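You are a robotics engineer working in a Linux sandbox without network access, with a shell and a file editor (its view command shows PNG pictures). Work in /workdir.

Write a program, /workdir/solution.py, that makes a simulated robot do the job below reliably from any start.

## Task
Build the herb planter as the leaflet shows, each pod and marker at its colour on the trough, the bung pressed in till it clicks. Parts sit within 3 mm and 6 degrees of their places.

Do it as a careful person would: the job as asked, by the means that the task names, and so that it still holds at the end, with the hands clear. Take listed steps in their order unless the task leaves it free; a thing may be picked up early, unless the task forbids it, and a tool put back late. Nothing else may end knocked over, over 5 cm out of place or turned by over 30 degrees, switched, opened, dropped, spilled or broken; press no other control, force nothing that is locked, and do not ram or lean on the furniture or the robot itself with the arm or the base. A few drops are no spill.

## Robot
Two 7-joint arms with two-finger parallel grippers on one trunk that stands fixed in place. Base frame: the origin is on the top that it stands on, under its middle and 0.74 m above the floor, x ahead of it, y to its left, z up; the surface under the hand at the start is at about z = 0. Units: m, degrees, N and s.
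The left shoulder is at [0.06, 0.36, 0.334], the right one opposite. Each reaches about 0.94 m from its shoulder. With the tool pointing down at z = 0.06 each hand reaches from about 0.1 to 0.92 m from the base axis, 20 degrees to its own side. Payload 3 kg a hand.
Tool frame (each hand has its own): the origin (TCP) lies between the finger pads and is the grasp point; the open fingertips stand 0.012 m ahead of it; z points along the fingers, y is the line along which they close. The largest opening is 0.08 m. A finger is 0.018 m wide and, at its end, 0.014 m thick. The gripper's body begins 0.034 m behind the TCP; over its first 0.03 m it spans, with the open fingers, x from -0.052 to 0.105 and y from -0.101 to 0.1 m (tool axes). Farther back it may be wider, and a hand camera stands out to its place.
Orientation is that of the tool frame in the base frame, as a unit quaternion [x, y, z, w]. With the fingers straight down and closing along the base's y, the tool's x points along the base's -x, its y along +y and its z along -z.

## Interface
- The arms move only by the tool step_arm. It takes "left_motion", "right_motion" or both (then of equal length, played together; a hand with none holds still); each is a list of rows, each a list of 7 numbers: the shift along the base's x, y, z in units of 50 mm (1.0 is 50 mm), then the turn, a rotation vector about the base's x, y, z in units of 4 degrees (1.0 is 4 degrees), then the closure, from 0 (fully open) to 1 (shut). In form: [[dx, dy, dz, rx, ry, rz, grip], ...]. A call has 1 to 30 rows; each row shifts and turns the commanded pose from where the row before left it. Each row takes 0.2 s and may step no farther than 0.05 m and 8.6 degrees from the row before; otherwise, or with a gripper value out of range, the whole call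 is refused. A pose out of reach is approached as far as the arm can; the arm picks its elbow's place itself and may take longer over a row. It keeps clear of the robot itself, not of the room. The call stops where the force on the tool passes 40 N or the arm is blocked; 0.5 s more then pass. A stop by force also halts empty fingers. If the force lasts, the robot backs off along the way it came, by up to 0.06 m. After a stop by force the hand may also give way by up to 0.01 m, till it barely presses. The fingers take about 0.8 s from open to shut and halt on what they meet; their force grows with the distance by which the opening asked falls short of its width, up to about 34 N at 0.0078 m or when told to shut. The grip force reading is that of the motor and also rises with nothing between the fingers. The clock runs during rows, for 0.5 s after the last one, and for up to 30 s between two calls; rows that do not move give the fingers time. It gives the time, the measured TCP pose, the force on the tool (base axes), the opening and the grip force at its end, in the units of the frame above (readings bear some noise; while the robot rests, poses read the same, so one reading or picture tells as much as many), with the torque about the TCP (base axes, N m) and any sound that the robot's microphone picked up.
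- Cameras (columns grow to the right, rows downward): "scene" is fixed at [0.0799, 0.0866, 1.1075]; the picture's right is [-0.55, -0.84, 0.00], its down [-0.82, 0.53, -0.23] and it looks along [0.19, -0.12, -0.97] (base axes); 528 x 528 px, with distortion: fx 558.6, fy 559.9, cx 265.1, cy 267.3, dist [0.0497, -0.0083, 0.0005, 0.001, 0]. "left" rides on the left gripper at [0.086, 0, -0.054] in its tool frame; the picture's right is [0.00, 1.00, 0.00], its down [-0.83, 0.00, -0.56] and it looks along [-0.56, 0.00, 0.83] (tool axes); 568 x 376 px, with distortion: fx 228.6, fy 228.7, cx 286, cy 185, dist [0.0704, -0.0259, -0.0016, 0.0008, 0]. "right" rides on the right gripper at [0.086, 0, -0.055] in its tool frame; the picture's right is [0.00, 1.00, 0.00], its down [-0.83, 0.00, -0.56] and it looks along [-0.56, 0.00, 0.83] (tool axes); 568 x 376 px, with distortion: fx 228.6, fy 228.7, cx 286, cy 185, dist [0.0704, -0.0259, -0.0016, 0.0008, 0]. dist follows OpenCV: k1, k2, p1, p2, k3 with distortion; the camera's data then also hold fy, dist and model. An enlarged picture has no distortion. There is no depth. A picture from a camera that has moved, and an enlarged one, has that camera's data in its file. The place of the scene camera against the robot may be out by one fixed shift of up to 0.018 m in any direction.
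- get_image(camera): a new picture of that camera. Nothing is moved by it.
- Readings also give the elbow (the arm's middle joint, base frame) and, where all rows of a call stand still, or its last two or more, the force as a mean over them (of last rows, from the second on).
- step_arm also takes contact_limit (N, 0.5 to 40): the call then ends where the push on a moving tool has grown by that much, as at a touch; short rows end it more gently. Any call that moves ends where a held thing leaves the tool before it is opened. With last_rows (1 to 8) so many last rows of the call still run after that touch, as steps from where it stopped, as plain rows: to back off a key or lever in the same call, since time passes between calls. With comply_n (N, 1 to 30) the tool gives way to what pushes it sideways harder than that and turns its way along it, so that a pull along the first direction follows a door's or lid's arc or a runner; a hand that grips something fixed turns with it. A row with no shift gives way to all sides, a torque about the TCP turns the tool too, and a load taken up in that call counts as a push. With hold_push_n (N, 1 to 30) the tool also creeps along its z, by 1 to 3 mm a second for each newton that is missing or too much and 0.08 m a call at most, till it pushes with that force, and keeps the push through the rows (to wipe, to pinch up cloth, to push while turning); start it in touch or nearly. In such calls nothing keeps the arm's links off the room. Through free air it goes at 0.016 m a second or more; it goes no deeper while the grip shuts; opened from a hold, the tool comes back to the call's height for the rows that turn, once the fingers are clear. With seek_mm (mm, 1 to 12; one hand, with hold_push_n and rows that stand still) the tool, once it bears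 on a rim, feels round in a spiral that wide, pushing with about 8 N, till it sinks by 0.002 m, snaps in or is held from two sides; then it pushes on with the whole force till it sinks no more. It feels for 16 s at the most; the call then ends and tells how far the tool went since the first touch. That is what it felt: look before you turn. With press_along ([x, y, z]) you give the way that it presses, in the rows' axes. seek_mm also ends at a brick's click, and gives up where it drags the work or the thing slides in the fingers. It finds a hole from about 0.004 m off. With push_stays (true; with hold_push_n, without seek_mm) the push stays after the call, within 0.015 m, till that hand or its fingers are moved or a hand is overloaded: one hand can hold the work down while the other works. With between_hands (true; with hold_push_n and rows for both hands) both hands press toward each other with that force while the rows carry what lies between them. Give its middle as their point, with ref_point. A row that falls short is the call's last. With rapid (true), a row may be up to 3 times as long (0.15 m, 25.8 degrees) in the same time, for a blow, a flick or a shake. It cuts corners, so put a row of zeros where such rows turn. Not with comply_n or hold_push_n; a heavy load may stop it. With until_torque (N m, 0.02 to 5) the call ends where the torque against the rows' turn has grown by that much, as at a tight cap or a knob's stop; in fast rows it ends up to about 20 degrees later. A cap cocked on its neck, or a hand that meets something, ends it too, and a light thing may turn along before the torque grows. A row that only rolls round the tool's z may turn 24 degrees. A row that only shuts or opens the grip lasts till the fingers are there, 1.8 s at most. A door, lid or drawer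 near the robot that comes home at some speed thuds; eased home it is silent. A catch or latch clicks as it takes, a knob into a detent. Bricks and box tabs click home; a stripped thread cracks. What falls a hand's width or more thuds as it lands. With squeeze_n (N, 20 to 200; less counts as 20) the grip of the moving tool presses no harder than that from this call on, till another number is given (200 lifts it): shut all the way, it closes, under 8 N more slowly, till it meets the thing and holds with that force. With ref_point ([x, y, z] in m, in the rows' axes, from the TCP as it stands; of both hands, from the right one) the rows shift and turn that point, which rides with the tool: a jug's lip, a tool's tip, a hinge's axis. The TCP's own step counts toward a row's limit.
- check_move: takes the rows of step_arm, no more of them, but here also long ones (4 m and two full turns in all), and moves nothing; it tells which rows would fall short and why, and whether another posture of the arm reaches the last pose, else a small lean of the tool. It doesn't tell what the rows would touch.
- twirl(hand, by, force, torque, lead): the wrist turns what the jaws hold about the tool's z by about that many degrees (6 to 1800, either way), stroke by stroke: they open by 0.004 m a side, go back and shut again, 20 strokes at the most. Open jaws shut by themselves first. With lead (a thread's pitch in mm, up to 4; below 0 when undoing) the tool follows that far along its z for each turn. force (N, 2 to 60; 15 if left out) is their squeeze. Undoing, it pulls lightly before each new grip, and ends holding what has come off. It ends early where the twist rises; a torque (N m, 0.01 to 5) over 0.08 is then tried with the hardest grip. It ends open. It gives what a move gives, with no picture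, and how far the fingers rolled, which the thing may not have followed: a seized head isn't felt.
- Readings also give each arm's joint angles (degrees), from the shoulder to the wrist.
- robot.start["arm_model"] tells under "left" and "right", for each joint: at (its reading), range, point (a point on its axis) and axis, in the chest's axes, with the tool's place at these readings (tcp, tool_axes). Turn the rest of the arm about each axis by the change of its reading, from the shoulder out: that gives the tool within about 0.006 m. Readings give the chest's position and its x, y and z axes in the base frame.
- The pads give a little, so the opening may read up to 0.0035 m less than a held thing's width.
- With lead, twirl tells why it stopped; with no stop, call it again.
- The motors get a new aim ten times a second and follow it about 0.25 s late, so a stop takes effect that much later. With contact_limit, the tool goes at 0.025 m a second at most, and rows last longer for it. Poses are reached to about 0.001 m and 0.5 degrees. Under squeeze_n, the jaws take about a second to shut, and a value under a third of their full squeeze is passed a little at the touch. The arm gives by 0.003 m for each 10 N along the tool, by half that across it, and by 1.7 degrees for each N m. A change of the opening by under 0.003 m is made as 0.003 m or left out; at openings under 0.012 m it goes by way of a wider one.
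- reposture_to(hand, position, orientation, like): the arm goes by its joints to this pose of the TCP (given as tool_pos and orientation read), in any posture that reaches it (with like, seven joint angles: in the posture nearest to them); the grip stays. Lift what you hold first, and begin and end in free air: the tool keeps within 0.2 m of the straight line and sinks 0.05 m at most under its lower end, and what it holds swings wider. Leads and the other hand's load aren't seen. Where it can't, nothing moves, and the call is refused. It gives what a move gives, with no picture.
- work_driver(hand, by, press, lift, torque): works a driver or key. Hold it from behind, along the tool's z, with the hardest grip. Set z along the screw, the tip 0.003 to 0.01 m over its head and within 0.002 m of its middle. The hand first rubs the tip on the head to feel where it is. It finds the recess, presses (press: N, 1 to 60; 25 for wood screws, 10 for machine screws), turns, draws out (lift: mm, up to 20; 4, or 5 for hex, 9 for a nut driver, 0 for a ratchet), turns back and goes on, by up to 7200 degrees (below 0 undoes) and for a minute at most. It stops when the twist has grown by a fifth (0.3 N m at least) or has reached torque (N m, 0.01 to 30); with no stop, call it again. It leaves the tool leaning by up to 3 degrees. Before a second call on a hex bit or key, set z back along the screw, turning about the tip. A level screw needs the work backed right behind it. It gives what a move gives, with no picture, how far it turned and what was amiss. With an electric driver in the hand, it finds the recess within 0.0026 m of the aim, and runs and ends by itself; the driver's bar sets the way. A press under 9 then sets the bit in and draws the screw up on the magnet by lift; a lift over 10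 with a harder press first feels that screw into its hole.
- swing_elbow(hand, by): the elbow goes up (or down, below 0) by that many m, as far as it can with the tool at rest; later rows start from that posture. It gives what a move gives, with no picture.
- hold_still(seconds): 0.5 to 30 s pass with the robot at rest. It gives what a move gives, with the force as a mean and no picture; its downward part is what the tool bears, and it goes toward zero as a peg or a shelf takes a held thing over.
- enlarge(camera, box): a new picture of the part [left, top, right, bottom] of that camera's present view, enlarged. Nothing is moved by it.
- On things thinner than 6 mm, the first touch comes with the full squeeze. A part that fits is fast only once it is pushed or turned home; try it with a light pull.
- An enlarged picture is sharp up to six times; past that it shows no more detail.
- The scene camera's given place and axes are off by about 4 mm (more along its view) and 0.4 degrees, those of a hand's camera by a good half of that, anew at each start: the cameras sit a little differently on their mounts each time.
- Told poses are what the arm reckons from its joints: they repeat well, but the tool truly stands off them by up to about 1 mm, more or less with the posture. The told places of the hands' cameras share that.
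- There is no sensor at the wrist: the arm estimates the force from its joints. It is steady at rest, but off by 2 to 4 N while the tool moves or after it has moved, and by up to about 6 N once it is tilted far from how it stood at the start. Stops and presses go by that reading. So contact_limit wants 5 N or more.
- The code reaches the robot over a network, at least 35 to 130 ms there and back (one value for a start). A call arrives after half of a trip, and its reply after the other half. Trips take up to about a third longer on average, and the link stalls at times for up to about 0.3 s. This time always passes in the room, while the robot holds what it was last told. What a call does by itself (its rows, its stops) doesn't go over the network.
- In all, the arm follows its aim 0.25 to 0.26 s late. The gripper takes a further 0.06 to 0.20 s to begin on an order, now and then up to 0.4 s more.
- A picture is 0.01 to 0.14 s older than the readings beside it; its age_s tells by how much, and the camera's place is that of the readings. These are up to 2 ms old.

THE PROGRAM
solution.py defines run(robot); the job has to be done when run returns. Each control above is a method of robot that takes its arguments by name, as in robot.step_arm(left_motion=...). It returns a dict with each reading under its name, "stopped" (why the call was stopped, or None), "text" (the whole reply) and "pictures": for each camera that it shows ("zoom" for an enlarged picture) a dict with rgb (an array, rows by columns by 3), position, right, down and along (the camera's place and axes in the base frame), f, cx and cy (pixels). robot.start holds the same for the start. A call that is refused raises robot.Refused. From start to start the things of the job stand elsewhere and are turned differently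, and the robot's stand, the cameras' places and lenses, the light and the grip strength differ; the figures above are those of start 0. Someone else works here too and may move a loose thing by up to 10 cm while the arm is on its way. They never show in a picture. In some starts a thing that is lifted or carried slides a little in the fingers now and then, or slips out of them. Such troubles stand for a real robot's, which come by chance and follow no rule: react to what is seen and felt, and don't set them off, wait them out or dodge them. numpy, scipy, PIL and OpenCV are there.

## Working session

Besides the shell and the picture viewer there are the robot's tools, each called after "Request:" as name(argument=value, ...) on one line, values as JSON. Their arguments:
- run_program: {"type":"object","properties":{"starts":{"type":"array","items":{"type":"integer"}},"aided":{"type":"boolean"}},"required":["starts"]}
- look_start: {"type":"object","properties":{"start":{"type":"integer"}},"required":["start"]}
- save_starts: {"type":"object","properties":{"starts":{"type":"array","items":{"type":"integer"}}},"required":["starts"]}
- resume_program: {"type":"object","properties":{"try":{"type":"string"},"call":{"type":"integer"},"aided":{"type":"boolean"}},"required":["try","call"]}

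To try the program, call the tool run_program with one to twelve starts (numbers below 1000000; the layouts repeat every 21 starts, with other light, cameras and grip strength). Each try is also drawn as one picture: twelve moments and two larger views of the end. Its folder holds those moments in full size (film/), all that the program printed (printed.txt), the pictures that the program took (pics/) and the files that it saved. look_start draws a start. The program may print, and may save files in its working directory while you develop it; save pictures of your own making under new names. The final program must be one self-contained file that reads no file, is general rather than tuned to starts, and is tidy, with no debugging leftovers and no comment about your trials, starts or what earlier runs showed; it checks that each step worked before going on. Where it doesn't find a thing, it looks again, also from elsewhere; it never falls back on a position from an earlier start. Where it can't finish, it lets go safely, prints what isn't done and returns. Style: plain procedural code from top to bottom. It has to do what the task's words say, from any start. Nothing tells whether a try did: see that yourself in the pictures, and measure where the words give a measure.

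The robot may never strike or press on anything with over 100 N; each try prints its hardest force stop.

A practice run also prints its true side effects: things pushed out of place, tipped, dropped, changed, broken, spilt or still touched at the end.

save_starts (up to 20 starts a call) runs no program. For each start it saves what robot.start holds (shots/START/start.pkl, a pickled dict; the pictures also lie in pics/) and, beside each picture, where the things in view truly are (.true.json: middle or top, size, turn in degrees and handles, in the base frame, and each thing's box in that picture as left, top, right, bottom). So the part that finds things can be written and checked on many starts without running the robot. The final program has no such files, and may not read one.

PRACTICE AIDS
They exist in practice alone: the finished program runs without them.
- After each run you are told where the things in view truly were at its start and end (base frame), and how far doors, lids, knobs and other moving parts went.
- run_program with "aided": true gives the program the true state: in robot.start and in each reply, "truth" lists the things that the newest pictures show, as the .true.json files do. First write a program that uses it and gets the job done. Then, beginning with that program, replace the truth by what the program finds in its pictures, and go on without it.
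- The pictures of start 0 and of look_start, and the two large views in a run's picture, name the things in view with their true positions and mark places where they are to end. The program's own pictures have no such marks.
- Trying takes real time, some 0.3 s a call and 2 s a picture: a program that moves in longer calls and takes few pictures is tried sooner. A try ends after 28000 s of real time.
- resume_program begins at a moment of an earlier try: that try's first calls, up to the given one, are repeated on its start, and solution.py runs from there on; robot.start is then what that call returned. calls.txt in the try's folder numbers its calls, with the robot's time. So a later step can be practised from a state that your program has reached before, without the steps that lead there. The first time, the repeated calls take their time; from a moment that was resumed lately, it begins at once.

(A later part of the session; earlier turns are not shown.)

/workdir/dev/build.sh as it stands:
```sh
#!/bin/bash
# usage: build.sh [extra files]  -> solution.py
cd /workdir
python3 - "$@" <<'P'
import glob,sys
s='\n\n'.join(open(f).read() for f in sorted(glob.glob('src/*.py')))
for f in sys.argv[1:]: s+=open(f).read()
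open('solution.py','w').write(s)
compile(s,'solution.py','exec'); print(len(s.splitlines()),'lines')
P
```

```bash
cd /workdir && cat src/65_find.py; diff <(cat dev/final_v12.py) solution.py
```

```text
# ---------------------------------------------------------------- finding things

SURE, LIKELY = 0.4, 0.27
CELL = 3.0
AREA = np.array([[40.0, -720], [680, 500]])


def telling_colours(kind):
    """The colour that gives a part away, then its others that show well."""
    faint = ('mark',) if kind == 'bar' else ('mark', 'clear', 'glass', 'white')
    return list(dict.fromkeys(colour for colour, _ in PIECES[kind] if colour not in faint))


def colour_volume(views, colours, height):
    """For each cell of the space over the table, the share of the views that show one of these colours there."""
    size = tuple(int(n) for n in (AREA[1] - AREA[0]) / CELL)
    levels = np.arange(0, height + 2 * CELL, 2 * CELL)
    sums = np.zeros((len(levels), size[1], size[0], 2), np.float32)
    for view in views:
        like = np.max([colour_map(view, colour) for colour in colours], 0)
        layers = np.dstack([like, np.ones_like(like)]).astype(np.float32)
        lens = np.array([[view['f'], 0, view['centre'][0]], [0, view['f'], view['centre'][1]], [0, 0, 1]])
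        mapping = lens @ inverse(camera_of(view))[:3]
        x, y = np.meshgrid(np.arange(size[0], dtype=np.float32), np.arange(size[1], dtype=np.float32))
        for level, z in enumerate(levels):
            plane = mapping @ np.array([[CELL, 0, AREA[0, 0]], [0, CELL, AREA[0, 1]], [0, 0, z], [0, 0, 1]])
            ahead = np.float32(plane[2, 0]) * x + np.float32(plane[2, 1]) * y + np.float32(plane[2, 2]) > 60
            warped = cv2.warpPerspective(layers, plane, size, flags=cv2.INTER_LINEAR | cv2.WARP_INVERSE_MAP)
            sums[level] += warped * ahead[..., None]
    return sums[..., 0] / (sums[..., 1] + 0.3)


def volume_at(volume, points):
    cells = np.rint((points - [*AREA[0], 0]) / [CELL, CELL, 2 * CELL]).astype(int)
    x, y, z = (np.clip(cells[..., k], 0, volume.shape[2 - k] - 1) for k in range(3))
    return volume[z, y, x]


@lru_cache(None)
def probes_of(kind):
    """Points inside the telling piece of a part, inside the whole of it, and just outside it."""
    colours = telling_colours(kind)
    low, high = corners_of(kind)[[0, -1]]
    cloud = np.random.default_rng(2).uniform(low - 8, high + 8, (30000, 3))
    depth = [distance([solid for colour, solid in PIECES[kind] if colour in some], cloud)
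             for some in (colours[:1], colours)]
    openings = [(shape, at, size + [0, 0, 20]) for colour, (shape, at, size) in PIECES[kind] if colour == 'mark']
    if kind == 'plate':
        depth = [np.maximum(d, -distance(openings, cloud)) for d in depth]
    inner = [cloud[d < 0.3 * d.min()][:30] for d in depth]
    return inner[0], inner[1], cloud[(depth[1] > 4) & (depth[1] < 7)][:50]


def seeds_in(volume, height):
    """Places on the table over which a volume is strongest at a height, where no known thing accounts for that."""
    level = volume[min(int(round(height / (2 * CELL))), len(volume) - 1)]
    cells = np.argwhere(level > 0.2)
    if not len(cells):
        return np.zeros((0, 3))
    seeds = np.pad(cells[:, ::-1] * CELL + AREA[0], ((0, 0), (0, 1)))
    shares = level[tuple(cells.T)] * (distance(BODY + things_around(), seeds + height * UP, 5) > 0)
    return seeds[shares > max(0.2, 0.4 * shares.max())]


def varied(kind, found, anchor, count):
    """The best of some guesses, none twice and with a share for each tilt. One that cuts into a thing counts less."""
    clouds = carry(np.array([pose for _, _, pose in found]), surface_of(kind, 11.0))
    free = distance(things_around() + leaflet_solids(), clouds, 5).min(1) > -5
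    chosen = []
    for k in np.argsort(np.where(free, -1, -0.5) * [score for score, _, _ in found]):
        score, tilt, pose = found[k]
        alike = [np.linalg.norm(carry(at, anchor) - carry(pose, anchor)) for _, other, at in chosen if other == tilt]
        if score > 0.08 and min(alike, default=np.inf) > 25 and (len(chosen) < count or len(alike) < count / 2):
            chosen.append(found[k])
    return chosen


def guesses(views, kind, floors, count):
    """Resting poses of a kind of part that the colours in the views speak for, best first."""
    colours = telling_colours(kind)
    height = max(floors) + min(span_of(kind), 170 if is_round(kind) else 72)
    telling = colour_volume(views, colours[:1], height)
    whole = telling if len(colours) == 1 else colour_volume(views, colours, height)
    key, inner, outer = probes_of(kind)
    anchor = key[np.argmin(np.linalg.norm(key - key.mean(0), axis=1))]
    found = []
    for floor in floors:
        for tilt in RESTS[family(kind)]:
            upright = is_round(kind) and tilt in (0, 180)
            yaws = [0] if upright else np.arange(0, 360, min(20, 800 / span_of(kind)))
            rest = resting(kind, tilt, 0, [0, 0, floor])
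            seeds = seeds_in(telling, carry(rest, anchor)[2])
            seeds = seeds[::1 + len(seeds) // (6000 if upright else 1200)]
            for yaw in yaws if len(seeds) else []:
                pose = frame(axes=rot(2, yaw)) @ rest
                pose[:2, 3] -= carry(pose, anchor)[:2]
                around = carry(pose, outer)
                around = around[around[:, 2] > floor - 5]
                shares = [volume_at(volume, seeds[:, None] + points).mean(1) for volume, points in
                          ((telling, carry(pose, key)), (whole, carry(pose, inner)), (whole, around))]
                scores = (shares[0] + shares[1]) / 2 - 0.7 * shares[2]
                for _ in range(count):
                    best = scores.argmax()
                    found.append((scores[best], tilt, shifted(pose, seeds[best])))
                    scores[np.linalg.norm(seeds - seeds[best], axis=1) < 25] = -1
    return varied(kind, found, anchor, count) if found else []


def levelled(kind, pose):
    """The same pose of a part; a round one is spun so that its x axis lies level."""
    if not is_round(kind):
        return pose
    across = np.cross(UP, pose[:3, 2]) + [1e-4, 0, 0]
    across = unit(across - (across @ pose[:3, 2]) * pose[:3, 2])
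    return frame(pose[:3, 3], np.array([across, np.cross(pose[:3, 2], across), pose[:3, 2]]).T)


def spun_like(kind, pose, like):
    """The same pose of a part; a round one is spun so that it differs least from another pose."""
    return frame(pose[:3, 3], tip_onto(like[:3, 2], pose[:3, 2]) @ like[:3, :3]) if is_round(kind) else pose


def colour_share(views, part, pose):
    """How much of what some views should show of a part in this pose has its colours. Where another part of such a
    colour stands behind it, that tells nothing."""
    colours, hiders, shares = telling_colours(part['kind']), solids_around(part), []
    points = carry(pose, np.vstack(probes_of(part['kind'])[:2]))
    alike = [placed(other['pose'], [solid])[0] for other in now['parts'] for colour, solid in PIECES[other['kind']]
             if other is not part and other['pose'] is not None and colour in colours]
    for view in views:
        samples, shown = samples_at(view, points[None])
        eye = camera_of(view)[:3, 3]
        shown[0] &= ~hidden(hiders + hand_solids(view['tool'], view['opening']), eye, points)
        shown[0] &= ~hidden(alike, eye, eye + 3 * (points - eye))
        shares.extend(np.max([likeness(view, colour, samples) for colour in colours], 0)[shown])
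    return np.sum(shares) / (len(shares) + 3)


def rated(views, part, guess, spreads=([6, 6, 2, 5, 5, 8], [2, 2, 2, 5, 5, 4])):
    """Fits a part from a guess. Gives a score for the match, which falls if the pose is impossible, and the pose."""
    score, pose, seen = fit(views, part['kind'], guess, spreads, solids_around(part), slack=0.5)
    gap = support_gap(part, pose)
    return score * seen / (seen + 25) / (1 + max(0, gap - 2) / 12 + max(0, -gap - 2) / 5), pose


def grounded(views, part, score, pose):
    """Prefers a pose in which a part rests on its floor, and square if it nearly is, as far as the pictures allow.
    One that lies is not let sink in, since the fingers must get under its middle."""
    tilt = 180 * round(tilt_of(pose) / 180)
    lying = abs(tilt_of(pose) - tilt) > 9
    if lying:
        rest, spread = shifted(pose, -UP * np.clip(support_gap(part, pose), -6, 6)), [3, 3, 0.3, 2, 2, 2]
    else:
        middle = middle_of(part['kind'])
        axes = tip_onto(pose[:3, 2], UP * np.cos(np.radians(tilt))) @ pose[:3, :3]
        rest = frame(carry(pose, middle) - axes @ middle, axes)
        lowest = carry(rest, corners_of(part['kind']))[:, 2].min()
        floor = min([0, MAT_TOP, lowest + 3], key=lambda height: abs(height - lowest))
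        rest, spread = shifted(rest, UP * (floor - lowest) * (floor in (0, MAT_TOP))), [1.5, 1.5, 1.2, 0.2, 0.2, 2]
    rest_score, rest = rated(views, part, rest, [spread])
    if rest_score > 0.88 * score:
        score, pose = max(score, rest_score), rest
    return score, shifted(pose, UP * lying * np.clip(-support_gap(part, pose), 0, 1.5))


def best_of(entries):
    return max(entries, key=lambda entry: entry[0])


def best_rest(views, part, pose, floors):
    """Tries all the ways in which a part can rest about where a pose has it; gives the best score and pose."""
    kind = part['kind']
    lowest = carry(pose, surface_of(kind))[:, 2].min()
    spot = [*carry(pose, middle_of(kind))[:2], max([height for height in floors if height < lowest + 5] or [0])]
    rests = [resting(kind, tilt, yaw, spot) for tilt in RESTS[family(kind)] + [22]
             for yaw in ([0] if is_round(kind) and tilt % 180 == 0 else range(0, 360, 45))]
    best = best_of([rated(views, part, rest) for rest in rests + [pose]])
    return best_of([best, rated(views, part, best[1])])


def credible(views, part, score, pose):
    """Whether a find matches well, or fairly well and has the right colours."""
    return score > SURE + 0.05 or (score > LIKELY and colour_share(views, part, pose) > 0.4)


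def ruled_out(kind, pose):
    return any(kind == other and np.linalg.norm(carry(pose, middle_of(kind)) - middle) < 15
               for other, middle in now['ruled out'])


def locate(views, parts, floors):
    """Looks in some views for lost parts of one kind, and notes the poses of those that it finds."""
    kind, parts = parts[0]['kind'], list(parts)
    count = 2 + 4 * len(parts) + len(now['ruled out'])
    tried = [rated(views, parts[0], guess) for _, _, guess in guesses(views, kind, floors, count)]
    homes = [now['mat'] @ frame(place) for place in HOLDER_PLACES.get(family(kind), [])]
    for home in homes + [seat_pose(part['bound for']) for part in parts if part['bound for']]:
        score, pose = rated(views, parts[0], home, [[1, 1, 0.5, 0.3, 0.3, 0.5]])
        tried.append((1.3 * score * (support_gap(parts[0], pose) > -2.5), pose))
    tried = [(score, pose) for score, pose in tried if not ruled_out(kind, pose)]
    for _ in range(len(parts) + 2):
        if not tried or not parts:
            break
        score, pose = best_of(tried)
        middle = carry(pose, middle_of(kind))
        if score < SURE or (kind == 'bung' and score < 0.7):
            score, pose = best_of([(score, pose), best_rest(views, parts[0], pose, floors)])
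        score, pose = grounded(views, parts[0], score, pose)
        body = placed(pose, solids_of(kind))
        tried = [(rating, at) for rating, at in tried if distance(body, carry(at, surface_of(kind)), 5).min() > -3
                 and np.linalg.norm(carry(at, middle_of(kind)) - middle) > 12]
        if credible(views, parts[0], score, pose) and not ruled_out(kind, pose):
            parts.pop(0)['pose'] = levelled(kind, pose)


def trough_in(views):
    """The best score and pose for the trough, from its colour and then its edges."""
    top = colour_volume(views, ['trough'], TOP)[int(TOP / (2 * CELL))]
    cells = CELL * np.stack(np.broadcast_arrays(*np.meshgrid(np.arange(-60, 61), np.arange(-60, 61)), 0), -1)
    matches, fits, spreads = [], [], [[14, 9, 1, 0.2, 0.2, 3], [4, 4, 1, 0.2, 0.2, 1]]
    for yaw in range(0, 180, 3):
        inside = (np.abs(cells @ rot(2, yaw)) <= corners_of('trough')[-1]).all(-1)
        _, match, _, cell = cv2.minMaxLoc(cv2.filter2D(top, -1, np.float32(inside), borderType=cv2.BORDER_CONSTANT))
        matches.append((match, frame([*(AREA[0] + CELL * np.array(cell)), 0], rot(2, yaw))))
    for half_turn in (0, 180):
        for slide in (0, -25, 25, -50, 50):
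            pose = best_of(matches)[1] @ frame([slide, 0, 0], rot(2, half_turn))
            riders = [solid for part in now['parts'] if part['seat']
                      for solid in placed(pose @ inverse(now['trough']) @ part['pose'], solids_of(part['kind']))]
            score, pose, seen = fit(views, 'trough', pose, spreads, riders, slack=1.5)
            fits.append((score * min(1, seen / 80), pose))
    return best_of(fits)


def find_trough(views):
    """The trough's pose, allowing for a light that is warmer or cooler than assumed; None if it is not in the views."""
    score, pose = best_of([trough_in([dict(view, tinge=warmth * WARMER) for view in views])
                           for warmth in (-1, 0, 1, 2)])
    return pose if score > SURE else None


def samples_at(view, points):
    """A view's colours at a grid of points, and which of the points it shows."""
    pixels = project(view, points)
    return cv2.remap(view['smooth'], np.float32(pixels), None, cv2.INTER_LINEAR), in_picture(view, pixels)


def shared_print(views, pose, along, up):
    """For a grid on the x-z plane of a pose, how much the views agree on what is printed there."""
    grid, prints = carry(pose, np.stack(np.broadcast_arrays(along, 0, up[:, None]), -1)), []
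    for view in views:
        if shows(view, grid[::9, ::9].reshape(-1, 3)):
            colours, shown = samples_at(view, grid)
            light = np.log(colours.mean(2) + 8)
            detail = cv2.GaussianBlur(light, (0, 0), 1.2) - cv2.GaussianBlur(light, (0, 0), 5)
            prints.append(np.clip(detail, -0.1, 0.1) * cv2.erode(np.uint8(shown), np.ones((13, 13))))
    prints = np.reshape(prints, (-1, len(up), len(along)))
    return prints.sum(0) ** 2 - (prints ** 2).sum(0)


def find_leaflet(views):
    """A solid round the leaflet, which leans back behind the mat: first its plane, then its stretch of that plane."""
    planes = [now['mat'] @ frame([0, back, 0], rot(2, yaw) @ rot(0, -30))
              for back in range(160, 230, 3) for yaw in np.arange(-7.5, 8, 1.5)]
    plane = max(planes, key=lambda at: shared_print(views, at, np.arange(-140, 240, 2), np.arange(10, 160, 2)).sum())
    along = np.arange(-400, 400, 2)
    printed = cv2.GaussianBlur(shared_print(views, plane, along, np.arange(40, 130, 2)), (0, 0), 1) > 0.006
    middle = along[np.convolve(printed.mean(0), np.ones(LEAFLET_WIDTH // 2), 'same').argmax()]
    return placed(plane, [slab(LEAFLET_WIDTH + 40, 63, 0, 325, middle, 28.5)])[0]


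def read_labels(views):
    """The colours of the three labels on the trough's front, from its left; None if they are not all seen. They often
    lie in shade, so they are told by how each differs from their mean."""
    patch = np.stack(np.broadcast_arrays(np.arange(-21.0, 22, 3), -52.5, np.array([[26.0], [29.0]])), -1)
    samples, solids = [[], [], []], solids_around()
    for view in views:
        eye = camera_of(view)[:3, 3]
        if angle(eye - now['trough'][:3, 3], -now['trough'][:3, 1]) > 70:
            continue
        for k in range(3):
            points = carry(now['trough'], patch + [(k - 1) * PITCH, 0, 0])
            colours, shown = samples_at(view, points)
            samples[k].extend(colours[shown & ~hidden(solids, eye, points.reshape(-1, 3)).reshape(shown.shape)])
    if min(map(len, samples)) < 10:
        return None
    tints = np.array([tint_of(np.mean(some, 0))[:2] for some in samples])
    matches = (tints - tints.mean(0)) @ LABEL_TINTS.T
    order = matches.argmax(1)
    return [HERBS[k] for k in order] if len(set(order)) == 3 and matches.max(1).min() > 0.12 else None
172a173
> LEAFLET_WIDTH = 420
1487a1489,1501
> def shared_print(views, pose, along, up):
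>     """For a grid on the x-z plane of a pose, how much the views agree on what is printed there."""
>     grid, prints = carry(pose, np.stack(np.broadcast_arrays(along, 0, up[:, None]), -1)), []
>     for view in views:
>         if shows(view, grid[::9, ::9].reshape(-1, 3)):
>             colours, shown = samples_at(view, grid)
>             light = np.log(colours.mean(2) + 8)
>             detail = cv2.GaussianBlur(light, (0, 0), 1.2) - cv2.GaussianBlur(light, (0, 0), 5)
>             prints.append(np.clip(detail, -0.1, 0.1) * cv2.erode(np.uint8(shown), np.ones((13, 13))))
>     prints = np.reshape(prints, (-1, len(up), len(along)))
>     return prints.sum(0) ** 2 - (prints ** 2).sum(0)
> 
> 
1489,1503c1503,1510
<     """A solid round the leaflet, which leans back behind the mat: in its plane the views agree on its print."""
<     sheet = np.stack(np.broadcast_arrays(np.arange(-140.0, 240, 2), 0, np.arange(10.0, 160, 2)[:, None]), -1)
<     best = (-np.inf, None)
<     for back in range(160, 230, 3):
<         for yaw in np.arange(-7.5, 8, 1.5):
<             pose = now['mat'] @ frame([0, back, 0], rot(2, yaw) @ rot(0, -30))
<             prints = []
<             for view in views:
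<                 colours, shown = samples_at(view, carry(pose, sheet))
<                 if shown.mean() > 0.15:
<                     light = np.log(colours.mean(2) + 8)
<                     detail = cv2.GaussianBlur(light, (0, 0), 1.2) - cv2.GaussianBlur(light, (0, 0), 5)
<                     prints.append(np.clip(detail, -0.1, 0.1) * cv2.erode(np.uint8(shown), np.ones((13, 13))))
<             best = best_of([best, ((np.sum(prints, 0) ** 2).sum() - np.sum(np.square(prints)), pose)])
<     return placed(best[1], [box([-245, -3, 0], [320, 60, 325])])[0]
---
>     """A solid round the leaflet, which leans back behind the mat: first its plane, then its stretch of that plane."""
>     planes = [now['mat'] @ frame([0, back, 0], rot(2, yaw) @ rot(0, -30))
>               for back in range(160, 230, 3) for yaw in np.arange(-7.5, 8, 1.5)]
>     plane = max(planes, key=lambda at: shared_print(views, at, np.arange(-140, 240, 2), np.arange(10, 160, 2)).sum())
>     along = np.arange(-400, 400, 2)
>     printed = cv2.GaussianBlur(shared_print(views, plane, along, np.arange(40, 130, 2)), (0, 0), 1) > 0.006
>     middle = along[np.convolve(printed.mean(0), np.ones(LEAFLET_WIDTH // 2), 'same').argmax()]
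>     return placed(plane, [slab(LEAFLET_WIDTH + 40, 63, 0, 325, middle, 28.5)])[0]
```

```bash
cd /workdir && cp solution.py dev/final_v13.py && dev/build.sh dev/tail.py && cat dev/sum.sh
```

```text
2554 lines
#!/bin/bash
# anomalies of runs
for d in "$@"; do f=$d/debug.txt; [ -f $f ] || f=$d/printed.txt; echo "--- $d"; grep -E "Setback|SLID|examine|STAGE|NO PLAN|search|found|regain|set down|glide|reposture|push moved|OFF|limit|left the tool|thud|Error|out of reach|LOST|Not done" $f | grep -v "push moved .* 30\.\|F .* 29\.\|F .* 30\." | cut -c1-${W:-170}; done
```

Request:
run_program(starts=[218,219,220,221,222,223,224,225,226,227,228,229])

```text
start 218: the program ran to its end; ended at 1285 s after 677 calls; force stops 0; side effects: none; picture: runs/083_start218/film.png
truly, at the start (base frame, m): herb planter trough middle [0.354, -0.04, 0.041], turned -87.0 degrees; pot plate middle [0.24, -0.046, 0.018], turned -87.0 degrees; pot basket middle [0.263, -0.272, 0.038], turned -34.0 degrees; seedling dome middle [0.227, -0.433, 0.033], turned 88.0 degrees; basil pod middle [0.288, 0.164, 0.042], turned -133.0 degrees; basil marker middle [0.285, 0.247, 0.034], turned -87.0 degrees; pot basket middle [0.376, -0.298, 0.038], turned 88.0 degrees; seedling dome middle [0.371, -0.408, 0.037], turned -134.0 degrees; thyme pod middle [0.473, 0.17, 0.042], turned 17.0 degrees; thyme marker middle [0.34, 0.25, 0.034], turned -87.0 degrees; pot basket middle [0.457, -0.27, 0.038], turned -87.0 degrees; seedling dome middle [0.495, -0.399, 0.037], turned -59.0 degrees; chives pod middle [0.226, 0.124, 0.042], turned 90.0 degrees; chives marker middle [0.23, 0.244, 0.034], turned -87.0 degrees; gauge tube middle [0.241, 0.309, 0.052], turned -87.0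 degrees; level float middle [0.306, 0.313, 0.06], turned -87.0 degrees
truly, at the end (base frame, m): herb planter trough middle [0.353, -0.042, 0.041], turned -87.0 degrees; pot plate middle [0.361, -0.041, 0.074], turned -87.0 degrees; pot basket middle [0.364, -0.107, 0.063], turned -29.0 degrees; seedling dome middle [0.365, -0.106, 0.108], turned 109.0 degrees; basil pod middle [0.358, 0.025, 0.071], turned -140.0 degrees; basil marker middle [0.311, 0.022, 0.079], turned -87.0 degrees; pot basket middle [0.361, -0.041, 0.063], turned 51.0 degrees; seedling dome middle [0.362, -0.041, 0.108], turned -124.0 degrees; thyme pod middle [0.361, -0.041, 0.071], turned -31.0 degrees; thyme marker middle [0.314, -0.044, 0.079], turned -87.0 degrees; pot basket middle [0.358, 0.025, 0.063], turned -36.0 degrees; seedling dome middle [0.359, 0.025, 0.108], turned -52.0 degrees; chives pod middle [0.365, -0.107, 0.071], turned 53.0 degrees; chives marker middle [0.318, -0.109, 0.079], turned -87.0 degrees; gauge tube middle [0.329, -0.165, 0.06], turned -24.0 degrees; level float middle [0.329, -0.165, 0.068], turned 81.0 degrees
The planter is built.

start 219: the program ran to its end; ended at 1166 s after 603 calls; force stops 0; side effects: none; picture: runs/083_start219/film.png
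truly, at the start (base frame, m): herb planter trough middle [0.362, -0.175, 0.041], turned -89.0 degrees; pot plate middle [0.248, -0.177, 0.018], turned -89.0 degrees; pot basket middle [0.181, -0.42, 0.022], turned -41.0 degrees; seedling dome middle [0.284, -0.525, 0.037], turned -95.0 degrees; basil pod middle [0.341, 0.05, 0.042], turned -89.0 degrees; basil marker middle [0.305, 0.114, 0.034], turned -89.0 degrees; pot basket middle [0.351, -0.409, 0.038], turned -129.0 degrees; seedling dome middle [0.366, -0.547, 0.037], turned -8.0 degrees; thyme pod middle [0.469, 0.028, 0.042], turned 80.0 degrees; thyme marker middle [0.36, 0.115, 0.034], turned -89.0 degrees; pot basket middle [0.456, -0.409, 0.038], turned -89.0 degrees; seedling dome middle [0.515, -0.523, 0.037], turned 16.0 degrees; chives pod middle [0.17, -0.035, 0.016], turned -92.0 degrees; chives marker middle [0.25, 0.114, 0.034], turned -89.0 degrees; gauge tube middle [0.265, 0.179, 0.052], turned -89.0 degrees; level float middle [0.33, 0.18, 0.06], turned -89.0 degrees
truly, at the end (base frame, m): herb planter trough middle [0.361, -0.176, 0.041], turned -89.0 degrees; pot plate middle [0.369, -0.175, 0.074], turned -89.0 degrees; pot basket middle [0.37, -0.241, 0.063], turned 4.0 degrees; seedling dome middle [0.37, -0.242, 0.108], turned -52.0 degrees; basil pod middle [0.368, -0.109, 0.071], turned -126.0 degrees; basil marker middle [0.321, -0.111, 0.079], turned -89.0 degrees; pot basket middle [0.369, -0.175, 0.063], turned -79.0 degrees; seedling dome middle [0.369, -0.175, 0.108], turned 77.0 degrees; thyme pod middle [0.369, -0.175, 0.071], turned 46.0 degrees; thyme marker middle [0.322, -0.177, 0.079], turned -89.0 degrees; pot basket middle [0.368, -0.109, 0.063], turned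 -48.0 degrees; seedling dome middle [0.368, -0.109, 0.108], turned 64.0 degrees; chives pod middle [0.37, -0.242, 0.071], turned -168.0 degrees; chives marker middle [0.323, -0.242, 0.079], turned -89.0 degrees; gauge tube middle [0.333, -0.297, 0.06], turned 41.0 degrees; level float middle [0.332, -0.298, 0.068], turned -33.0 degrees
The planter is built.

start 220: the program ran to its end; ended at 1004 s after 559 calls; force stops 0; side effects: none; picture: runs/083_start220/film.png
truly, at the start (base frame, m): herb planter trough middle [0.347, -0.116, 0.041], turned -90.0 degrees; pot plate middle [0.233, -0.117, 0.018], turned -90.0 degrees; pot basket middle [0.239, -0.363, 0.038], turned 128.0 degrees; seedling dome middle [0.227, -0.492, 0.037], turned 91.0 degrees; basil pod middle [0.284, 0.081, 0.042], turned 3.0 degrees; basil marker middle [0.291, 0.173, 0.034], turned -90.0 degrees; pot basket middle [0.348, -0.351, 0.038], turned -90.0 degrees; seedling dome middle [0.351, -0.483, 0.037], turned -179.0 degrees; thyme pod middle [0.456, 0.106, 0.042], turned -67.0 degrees; thyme marker middle [0.346, 0.174, 0.034], turned -90.0 degrees; pot basket middle [0.44, -0.35, 0.038], turned -90.0 degrees; seedling dome middle [0.45, -0.471, 0.037], turned 64.0 degrees; chives pod middle [0.201, 0.02, 0.042], turned 105.0 degrees; chives marker middle [0.236, 0.173, 0.034], turned -90.0 degrees; gauge tube middle [0.251, 0.238, 0.052], turned -90.0 degrees; level float middle [0.316, 0.238, 0.06], turned -90.0 degrees
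truly, at the end (base frame, m): herb planter trough middle [0.347, -0.117, 0.041], turned -90.0 degrees; pot plate middle [0.355, -0.117, 0.074], turned -90.0 degrees; pot basket middle [0.355, -0.182, 0.063], turned -169.0 degrees; seedling dome middle [0.355, -0.182, 0.108], turned 150.0 degrees; basil pod middle [0.355, -0.051, 0.071], turned -27.0 degrees; basil marker middle [0.307, -0.051, 0.079], turned -90.0 degrees; pot basket middle [0.355, -0.116, 0.063], turned -56.0 degrees; seedling dome middle [0.355, -0.116, 0.108], turned -117.0 degrees; thyme pod middle [0.355, -0.116, 0.071], turned -86.0 degrees; thyme marker middle [0.308, -0.117, 0.079], turned -89.0 degrees; pot basket middle [0.354, -0.05, 0.063], turned -33.0 degrees; seedling dome middle [0.354, -0.05, 0.108], turned 98.0 degrees; chives pod middle [0.355, -0.182, 0.071], turned 134.0 degrees; chives marker middle [0.308, -0.183, 0.079], turned -90.0 degrees; gauge tube middle [0.317, -0.237, 0.06], turned 45.0 degrees; level float middle [0.318, -0.237, 0.068], turned -113.0 degrees
The planter is built.

start 221: the program ran to its end; ended at 1257 s after 694 calls; force stops 0; side effects: none; picture: runs/083_start221/film.png
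truly, at the start (base frame, m): herb planter trough middle [0.352, -0.138, 0.041], turned -88.0 degrees; pot plate middle [0.238, -0.142, 0.018], turned -88.0 degrees; pot basket middle [0.195, -0.36, 0.032], turned 68.0 degrees; seedling dome middle [0.236, -0.485, 0.037], turned -44.0 degrees; basil pod middle [0.326, 0.086, 0.042], turned -88.0 degrees; basil marker middle [0.289, 0.15, 0.034], turned -88.0 degrees; pot basket middle [0.36, -0.373, 0.038], turned -88.0 degrees; seedling dome middle [0.328, -0.45, 0.037], turned 167.0 degrees; thyme pod middle [0.487, 0.135, 0.042], turned -33.0 degrees; thyme marker middle [0.344, 0.152, 0.034], turned -88.0 degrees; pot basket middle [0.448, -0.349, 0.038], turned 30.0 degrees; seedling dome middle [0.491, -0.464, 0.037], turned -177.0 degrees; chives pod middle [0.239, 0.047, 0.042], turned 84.0 degrees; chives marker middle [0.234, 0.148, 0.034], turned -88.0 degrees; gauge tube middle [0.247, 0.214, 0.052], turned -88.0 degrees; level float middle [0.312, 0.216, 0.06], turned -88.0 degrees
truly, at the end (base frame, m): herb planter trough middle [0.353, -0.141, 0.041], turned -87.0 degrees; pot plate middle [0.361, -0.14, 0.074], turned -87.0 degrees; pot basket middle [0.365, -0.205, 0.063], turned -61.0 degrees; seedling dome middle [0.364, -0.205, 0.108], turned -171.0 degrees; basil pod middle [0.357, -0.074, 0.071], turned -122.0 degrees; basil marker middle [0.311, -0.077, 0.079], turned -87.0 degrees; pot basket middle [0.361, -0.139, 0.063], turned -42.0 degrees; seedling dome middle [0.361, -0.139, 0.108], turned -137.0 degrees; thyme pod middle [0.36, -0.139, 0.071], turned -99.0 degrees; thyme marker middle [0.314, -0.143, 0.079], turned -87.0 degrees; pot basket middle [0.358, -0.074, 0.063],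 turned 76.0 degrees; seedling dome middle [0.357, -0.073, 0.108], turned -127.0 degrees; chives pod middle [0.364, -0.205, 0.071], turned 48.0 degrees; chives marker middle [0.318, -0.208, 0.079], turned -87.0 degrees; gauge tube middle [0.331, -0.263, 0.06], turned 37.0 degrees; level float middle [0.331, -0.264, 0.068], turned -101.0 degrees
The planter is built.

start 222: the program ran to its end; ended at 1145 s after 592 calls; force stops 0; side effects: none; picture: runs/083_start222/film.png
truly, at the start (base frame, m): herb planter trough middle [0.31, -0.137, 0.041], turned -90.0 degrees; pot plate middle [0.154, -0.081, 0.017], turned -111.0 degrees; pot basket middle [0.216, -0.372, 0.038], turned -90.0 degrees; seedling dome middle [0.173, -0.494, 0.037], turned -143.0 degrees; basil pod middle [0.258, 0.097, 0.042], turned 166.0 degrees; basil marker middle [0.257, 0.153, 0.034], turned -90.0 degrees; pot basket middle [0.308, -0.372, 0.038], turned -90.0 degrees; seedling dome middle [0.293, -0.51, 0.037], turned -44.0 degrees; thyme pod middle [0.417, 0.093, 0.042], turned 3.0 degrees; thyme marker middle [0.312, 0.153, 0.034], turned -90.0 degrees; pot basket middle [0.422, -0.348, 0.038], turned 10.0 degrees; seedling dome middle [0.443, -0.544, 0.032], turned -10.0 degrees; chives pod middle [0.112, 0.122, 0.016], turned 89.0 degrees; chives marker middle [0.202, 0.153, 0.034], turned -90.0 degrees; gauge tube middle [0.217, 0.218, 0.052], turned -90.0 degrees; level float middle [0.282, 0.218, 0.06], turned -90.0 degrees
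truly, at the end (base frame, m): herb planter trough middle [0.31, -0.137, 0.041], turned -90.0 degrees; pot plate middle [0.318, -0.137, 0.074], turned -90.0 degrees; pot basket middle [0.318, -0.204, 0.063], turned -33.0 degrees; seedling dome middle [0.317, -0.204, 0.108], turned -70.0 degrees; basil pod middle [0.319, -0.071, 0.071], turned 138.0 degrees; basil marker middle [0.271, -0.071, 0.079], turned -90.0 degrees; pot basket middle [0.318, -0.137, 0.063], turned -90.0 degrees; seedling dome middle [0.319, -0.137, 0.108], turned 32.0 degrees; thyme pod middle [0.318, -0.137, 0.071], turned -24.0 degrees; thyme marker middle [0.271, -0.137, 0.079], turned -90.0 degrees; pot basket middle [0.318, -0.071, 0.063], turned 61.0 degrees; seedling dome middle [0.319, -0.071, 0.108], turned -6.0 degrees; chives pod middle [0.319, -0.204, 0.071], turned 86.0 degrees; chives marker middle [0.271, -0.203, 0.079], turned -90.0 degrees; gauge tube middle [0.28, -0.258, 0.06], turned 100.0 degrees; level float middle [0.28, -0.259, 0.068], turned -28.0 degrees
The planter is built.

start 223: the program ran to its end; ended at 1205 s after 641 calls; force stops 0; side effects: none; picture: runs/083_start223/film.png
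truly, at the start (base frame, m): herb planter trough middle [0.355, -0.123, 0.041], turned -89.0 degrees; pot plate middle [0.241, -0.125, 0.018], turned -89.0 degrees; pot basket middle [0.267, -0.36, 0.038], turned -89.0 degrees; seedling dome middle [0.236, -0.446, 0.037], turned 128.0 degrees; basil pod middle [0.367, 0.11, 0.042], turned -114.0 degrees; basil marker middle [0.295, 0.166, 0.034], turned -89.0 degrees; pot basket middle [0.359, -0.358, 0.038], turned -89.0 degrees; seedling dome middle [0.358, -0.481, 0.037], turned 57.0 degrees; thyme pod middle [0.434, 0.127, 0.042], turned 77.0 degrees; thyme marker middle [0.35, 0.167, 0.034], turned -89.0 degrees; pot basket middle [0.468, -0.333, 0.038], turned 159.0 degrees; seedling dome middle [0.458, -0.508, 0.037], turned -66.0 degrees; chives pod middle [0.22, 0.045, 0.042], turned 150.0 degrees; chives marker middle [0.24, 0.165, 0.034], turned -89.0 degrees; gauge tube middle [0.254, 0.23, 0.052], turned -89.0 degrees; level float middle [0.319, 0.231, 0.06], turned -89.0 degrees
truly, at the end (base frame, m): herb planter trough middle [0.354, -0.122, 0.041], turned -89.0 degrees; pot plate middle [0.363, -0.122, 0.074], turned -89.0 degrees; pot basket middle [0.364, -0.189, 0.063], turned -55.0 degrees; seedling dome middle [0.364, -0.19, 0.108], turned -174.0 degrees; basil pod middle [0.36, -0.056, 0.071], turned -133.0 degrees; basil marker middle [0.314, -0.057, 0.079], turned -89.0 degrees; pot basket middle [0.363, -0.122, 0.063], turned -38.0 degrees; seedling dome middle [0.363, -0.121, 0.108], turned 125.0 degrees; thyme pod middle [0.362, -0.121, 0.071], turned 97.0 degrees; thyme marker middle [0.315, -0.123, 0.079], turned -89.0 degrees; pot basket middle [0.361, -0.056, 0.063], turned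 -129.0 degrees; seedling dome middle [0.361, -0.056, 0.108], turned 7.0 degrees; chives pod middle [0.364, -0.188, 0.071], turned 115.0 degrees; chives marker middle [0.317, -0.189, 0.079], turned -89.0 degrees; gauge tube middle [0.327, -0.244, 0.06], turned -74.0 degrees; level float middle [0.328, -0.243, 0.068], turned -109.0 degrees
The planter is built.

start 224: the program ran to its end; ended at 1137 s after 607 calls; force stops 0; side effects: none; picture: runs/083_start224/film.png
truly, at the start (base frame, m): herb planter trough middle [0.364, -0.124, 0.041], turned -89.0 degrees; pot plate middle [0.224, -0.118, 0.018], turned 70.0 degrees; pot basket middle [0.269, -0.339, 0.038], turned 84.0 degrees; seedling dome middle [0.217, -0.512, 0.032], turned -157.0 degrees; basil pod middle [0.343, 0.101, 0.042], turned -89.0 degrees; basil marker middle [0.308, 0.165, 0.034], turned -89.0 degrees; pot basket middle [0.261, -0.418, 0.038], turned -11.0 degrees; seedling dome middle [0.349, -0.46, 0.037], turned -58.0 degrees; thyme pod middle [0.418, 0.101, 0.042], turned -89.0 degrees; thyme marker middle [0.363, 0.166, 0.034], turned -89.0 degrees; pot basket middle [0.491, -0.342, 0.038], turned 175.0 degrees; seedling dome middle [0.407, -0.343, 0.037], turned -70.0 degrees; chives pod middle [0.171, 0.071, 0.017], turned 104.0 degrees; chives marker middle [0.253, 0.165, 0.034], turned -89.0 degrees; gauge tube middle [0.267, 0.23, 0.052], turned -89.0 degrees; level float middle [0.332, 0.231, 0.06], turned -89.0 degrees
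truly, at the end (base frame, m): herb planter trough middle [0.364, -0.124, 0.041], turned -89.0 degrees; pot plate middle [0.372, -0.124, 0.074], turned 91.0 degrees; pot basket middle [0.372, -0.124, 0.063], turned 134.0 degrees; seedling dome middle [0.374, -0.189, 0.108], turned -69.0 degrees; basil pod middle [0.371, -0.059, 0.071], turned -134.0 degrees; basil marker middle [0.324, -0.058, 0.079], turned -89.0 degrees; pot basket middle [0.374, -0.19, 0.063], turned 40.0 degrees; seedling dome middle [0.372, -0.124, 0.108], turned -1.0 degrees; thyme pod middle [0.372, -0.125, 0.071], turned -107.0 degrees; thyme marker middle [0.325, -0.125, 0.079], turned -89.0 degrees; pot basket middle [0.371, -0.058, 0.063], turned -173.0 degrees; seedling dome middle [0.372, -0.058, 0.108], turned -43.0 degrees; chives pod middle [0.374, -0.191, 0.071], turned 105.0 degrees; chives marker middle [0.326, -0.19, 0.079], turned -89.0 degrees; gauge tube middle [0.336, -0.245, 0.06], turned 96.0 degrees; level float middle [0.336, -0.245, 0.068], turned 51.0 degrees
The planter is built.

start 225: the program ran to its end; ended at 1011 s after 537 calls; force stops 0; side effects: none; picture: runs/083_start225/film.png
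truly, at the start (base frame, m): herb planter trough middle [0.329, -0.171, 0.041], turned -92.0 degrees; pot plate middle [0.215, -0.166, 0.018], turned -92.0 degrees; pot basket middle [0.218, -0.421, 0.038], turned 64.0 degrees; seedling dome middle [0.231, -0.533, 0.037], turned 91.0 degrees; basil pod middle [0.32, 0.055, 0.042], turned -92.0 degrees; basil marker middle [0.287, 0.121, 0.034], turned -92.0 degrees; pot basket middle [0.344, -0.436, 0.038], turned -58.0 degrees; seedling dome middle [0.437, -0.476, 0.037], turned 111.0 degrees; thyme pod middle [0.459, 0.097, 0.042], turned 124.0 degrees; thyme marker middle [0.342, 0.119, 0.034], turned -92.0 degrees; pot basket middle [0.461, -0.394, 0.038], turned -88.0 degrees; seedling dome middle [0.459, -0.575, 0.032], turned 164.0 degrees; chives pod middle [0.204, 0.055, 0.042], turned -6.0 degrees; chives marker middle [0.232, 0.123, 0.034], turned -92.0 degrees; gauge tube middle [0.25, 0.187, 0.052], turned -92.0 degrees; level float middle [0.315, 0.185, 0.06], turned -92.0 degrees
truly, at the end (base frame, m): herb planter trough middle [0.329, -0.171, 0.041], turned -92.0 degrees; pot plate middle [0.337, -0.171, 0.074], turned -92.0 degrees; pot basket middle [0.334, -0.237, 0.063], turned 143.0 degrees; seedling dome middle [0.333, -0.237, 0.108], turned 167.0 degrees; basil pod middle [0.339, -0.105, 0.071], turned -114.0 degrees; basil marker middle [0.292, -0.103, 0.079], turned -92.0 degrees; pot basket middle [0.336, -0.171, 0.063], turned -4.0 degrees; seedling dome middle [0.336, -0.17, 0.108], turned 179.0 degrees; thyme pod middle [0.336, -0.17, 0.071], turned 143.0 degrees; thyme marker middle [0.29, -0.169, 0.079], turned -92.0 degrees; pot basket middle [0.339, -0.105, 0.063], turned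 -68.0 degrees; seedling dome middle [0.339, -0.104, 0.108], turned 131.0 degrees; chives pod middle [0.334, -0.237, 0.071], turned 46.0 degrees; chives marker middle [0.287, -0.235, 0.079], turned -92.0 degrees; gauge tube middle [0.294, -0.29, 0.06], turned 112.0 degrees; level float middle [0.294, -0.29, 0.068], turned 140.0 degrees
The planter is built.

start 226: the program ran to its end; ended at 977 s after 552 calls; force stops 0; side effects: none; picture: runs/083_start226/film.png
truly, at the start (base frame, m): herb planter trough middle [0.349, -0.144, 0.041], turned -94.0 degrees; pot plate middle [0.235, -0.137, 0.018], turned -94.0 degrees; pot basket middle [0.258, -0.358, 0.038], turned -78.0 degrees; seedling dome middle [0.21, -0.521, 0.037], turned -3.0 degrees; basil pod middle [0.346, 0.081, 0.042], turned -94.0 degrees; basil marker middle [0.315, 0.149, 0.034], turned -94.0 degrees; pot basket middle [0.333, -0.379, 0.038], turned -94.0 degrees; seedling dome middle [0.327, -0.474, 0.037], turned -94.0 degrees; thyme pod middle [0.464, 0.084, 0.042], turned 93.0 degrees; pot basket middle [0.455, -0.405, 0.038], turned 170.0 degrees; seedling dome middle [0.441, -0.557, 0.033], turned -14.0 degrees; chives pod middle [0.219, 0.097, 0.042], turned 29.0 degrees; chives marker middle [0.26, 0.152, 0.034], turned -94.0 degrees; gauge tube middle [0.279, 0.216, 0.052], turned -94.0 degrees; level float middle [0.344, 0.212, 0.06], turned -94.0 degrees; lamp post middle [0.44, 0.14, 0.095], turned -94.0 degrees
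truly, at the end (base frame, m): herb planter trough middle [0.349, -0.144, 0.041], turned -94.0 degrees; pot plate middle [0.357, -0.145, 0.074], turned -94.0 degrees; pot basket middle [0.352, -0.211, 0.063], turned -29.0 degrees; seedling dome middle [0.352, -0.211, 0.108], turned -72.0 degrees; basil pod middle [0.36, -0.079, 0.071], turned -91.0 degrees; basil marker middle [0.314, -0.076, 0.079], turned -94.0 degrees; pot basket middle [0.357, -0.145, 0.063], turned -90.0 degrees; seedling dome middle [0.357, -0.144, 0.108], turned -17.0 degrees; thyme pod middle [0.356, -0.144, 0.071], turned 47.0 degrees; thyme marker middle [0.31, -0.142, 0.079], turned -94.0 degrees; pot basket middle [0.36, -0.079, 0.063], turned -144.0 degrees; seedling dome middle [0.361, -0.079, 0.108], turned 60.0 degrees; chives pod middle [0.353, -0.211, 0.071], turned 58.0 degrees; chives marker middle [0.306, -0.207, 0.079], turned -94.0 degrees; gauge tube middle [0.311, -0.263, 0.06], turned -124.0 degrees; level float middle [0.312, -0.263, 0.068], turned -76.0 degrees
The planter is built.

start 227: the program ran to its end; ended at 1483 s after 791 calls; force stops 0; side effects: none; picture: runs/083_start227/film.png
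truly, at the start (base frame, m): herb planter trough middle [0.358, -0.148, 0.041], turned -91.0 degrees; pot plate middle [0.244, -0.146, 0.018], turned -91.0 degrees; pot basket middle [0.259, -0.381, 0.038], turned -91.0 degrees; seedling dome middle [0.256, -0.51, 0.037], turned 43.0 degrees; basil pod middle [0.389, 0.048, 0.042], turned -10.0 degrees; basil marker middle [0.311, 0.143, 0.034], turned -91.0 degrees; pot basket middle [0.351, -0.383, 0.038], turned -91.0 degrees; seedling dome middle [0.349, -0.478, 0.037], turned -91.0 degrees; thyme pod middle [0.453, 0.069, 0.042], turned 147.0 degrees; thyme marker middle [0.366, 0.141, 0.034], turned -91.0 degrees; pot basket middle [0.443, -0.385, 0.038], turned -91.0 degrees; seedling dome middle [0.512, -0.472, 0.035], turned -25.0 degrees; chives pod middle [0.27, 0.079, 0.042], turned -91.0 degrees; chives marker middle [0.256, 0.144, 0.034], turned -91.0 degrees; gauge tube middle [0.272, 0.209, 0.052], turned -91.0 degrees; level float middle [0.337, 0.207, 0.06], turned -91.0 degrees
truly, at the end (base frame, m): herb planter trough middle [0.357, -0.148, 0.041], turned -91.0 degrees; pot plate middle [0.366, -0.149, 0.074], turned -91.0 degrees; pot basket middle [0.364, -0.214, 0.063], turned -16.0 degrees; seedling dome middle [0.364, -0.214, 0.108], turned 93.0 degrees; basil pod middle [0.367, -0.083, 0.071], turned -6.0 degrees; basil marker middle [0.32, -0.081, 0.079], turned -91.0 degrees; pot basket middle [0.366, -0.149, 0.063], turned -41.0 degrees; seedling dome middle [0.366, -0.148, 0.108], turned -36.0 degrees; thyme pod middle [0.365, -0.148, 0.071], turned 89.0 degrees; thyme marker middle [0.319, -0.148, 0.079], turned -91.0 degrees; pot basket middle [0.367, -0.083, 0.063], turned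 -17.0 degrees; seedling dome middle [0.367, -0.082, 0.108], turned 6.0 degrees; chives pod middle [0.364, -0.213, 0.071], turned -158.0 degrees; chives marker middle [0.317, -0.213, 0.079], turned -91.0 degrees; gauge tube middle [0.325, -0.269, 0.06], turned -14.0 degrees; level float middle [0.325, -0.268, 0.068], turned 152.0 degrees
Not done: bar.

start 228: the program ran to its end; ended at 1133 s after 593 calls; force stops 0; side effects: none; picture: runs/083_start228/film.png
truly, at the start (base frame, m): herb planter trough middle [0.288, -0.087, 0.041], turned -88.0 degrees; pot plate middle [0.174, -0.09, 0.018], turned -88.0 degrees; pot basket middle [0.196, -0.314, 0.038], turned -35.0 degrees; seedling dome middle [0.169, -0.438, 0.037], turned 62.0 degrees; basil pod middle [0.264, 0.137, 0.042], turned -88.0 degrees; basil marker middle [0.227, 0.201, 0.034], turned -88.0 degrees; thyme pod middle [0.421, 0.184, 0.042], turned -63.0 degrees; thyme marker middle [0.282, 0.203, 0.034], turned -88.0 degrees; chives pod middle [0.189, 0.135, 0.042], turned -88.0 degrees; chives marker middle [0.172, 0.2, 0.034], turned -88.0 degrees; gauge tube middle [0.185, 0.265, 0.052], turned -88.0 degrees; level float middle [0.25, 0.267, 0.06], turned -88.0 degrees; lamp post middle [0.352, 0.205, 0.095], turned -88.0 degrees; lamp post middle [0.35, 0.27, 0.095], turned -88.0 degrees; grow light bar middle [0.405, -0.084, 0.057], turned -88.0 degrees; filler bung middle [0.187, -0.223, 0.021], turned -132.0 degrees
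truly, at the end (base frame, m): herb planter trough middle [0.288, -0.088, 0.041], turned -88.0 degrees; pot plate middle [0.297, -0.087, 0.074], turned -88.0 degrees; pot basket middle [0.299, -0.153, 0.063], turned -2.0 degrees; seedling dome middle [0.298, -0.153, 0.108], turned 77.0 degrees; basil pod middle [0.294, -0.021, 0.071], turned -121.0 degrees; basil marker middle [0.247, -0.023, 0.079], turned -88.0 degrees; pot basket middle [0.297, -0.086, 0.063], turned -30.0 degrees; seedling dome middle [0.297, -0.087, 0.108], turned -43.0 degrees; thyme pod middle [0.296, -0.086, 0.071], turned -76.0 degrees; thyme marker middle [0.25, -0.089, 0.079], turned -88.0 degrees; pot basket middle [0.295, -0.021, 0.063], turned -65.0 degrees; seedling dome middle [0.294, -0.021, 0.108], turned 91.0 degrees; chives pod middle [0.299, -0.154, 0.071], turned -77.0 degrees; chives marker middle [0.252, -0.155, 0.079], turned 92.0 degrees; gauge tube middle [0.263, -0.21, 0.06], turned 131.0 degrees; level float middle [0.263, -0.209, 0.068], turned 108.0 degrees
The planter is built.

start 229: the program ran to its end; ended at 1031 s after 563 calls; force stops 0; side effects: none; picture: runs/083_start229/film.png
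truly, at the start (base frame, m): herb planter trough middle [0.357, -0.135, 0.041], turned -88.0 degrees; pot plate middle [0.217, -0.12, 0.018], turned -67.0 degrees; pot basket middle [0.224, -0.384, 0.038], turned -89.0 degrees; seedling dome middle [0.232, -0.501, 0.037], turned 160.0 degrees; basil pod middle [0.331, 0.089, 0.042], turned -88.0 degrees; basil marker middle [0.294, 0.153, 0.034], turned -88.0 degrees; pot basket middle [0.364, -0.37, 0.038], turned -88.0 degrees; seedling dome middle [0.353, -0.538, 0.034], turned -14.0 degrees; thyme pod middle [0.441, 0.081, 0.042], turned 154.0 degrees; thyme marker middle [0.349, 0.155, 0.034], turned -88.0 degrees; pot basket middle [0.436, -0.344, 0.038], turned 3.0 degrees; seedling dome middle [0.459, -0.462, 0.037], turned -88.0 degrees; chives pod middle [0.217, 0.027, 0.042], turned -2.0 degrees; chives marker middle [0.239, 0.151, 0.034], turned -88.0 degrees; level float middle [0.317, 0.219, 0.06], turned -88.0 degrees; lamp post middle [0.419, 0.157, 0.095], turned -88.0 degrees
truly, at the end (base frame, m): herb planter trough middle [0.356, -0.136, 0.041], turned -88.0 degrees; pot plate middle [0.365, -0.136, 0.074], turned -88.0 degrees; pot basket middle [0.368, -0.201, 0.063], turned -10.0 degrees; seedling dome middle [0.368, -0.201, 0.108], turned -119.0 degrees; basil pod middle [0.362, -0.07, 0.071], turned -129.0 degrees; basil marker middle [0.315, -0.071, 0.079], turned -88.0 degrees; pot basket middle [0.365, -0.135, 0.063], turned -30.0 degrees; seedling dome middle [0.365, -0.135, 0.108], turned -15.0 degrees; thyme pod middle [0.365, -0.135, 0.071], turned 155.0 degrees; thyme marker middle [0.318, -0.137, 0.079], turned -88.0 degrees; pot basket middle [0.363, -0.07, 0.063],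 turned 37.0 degrees; seedling dome middle [0.363, -0.07, 0.108], turned -11.0 degrees; chives pod middle [0.368, -0.201, 0.071], turned -8.0 degrees; chives marker middle [0.319, -0.202, 0.079], turned -88.0 degrees; gauge tube middle [0.331, -0.257, 0.06], turned 44.0 degrees; level float middle [0.331, -0.257, 0.068], turned -104.0 degrees
The planter is built.
```

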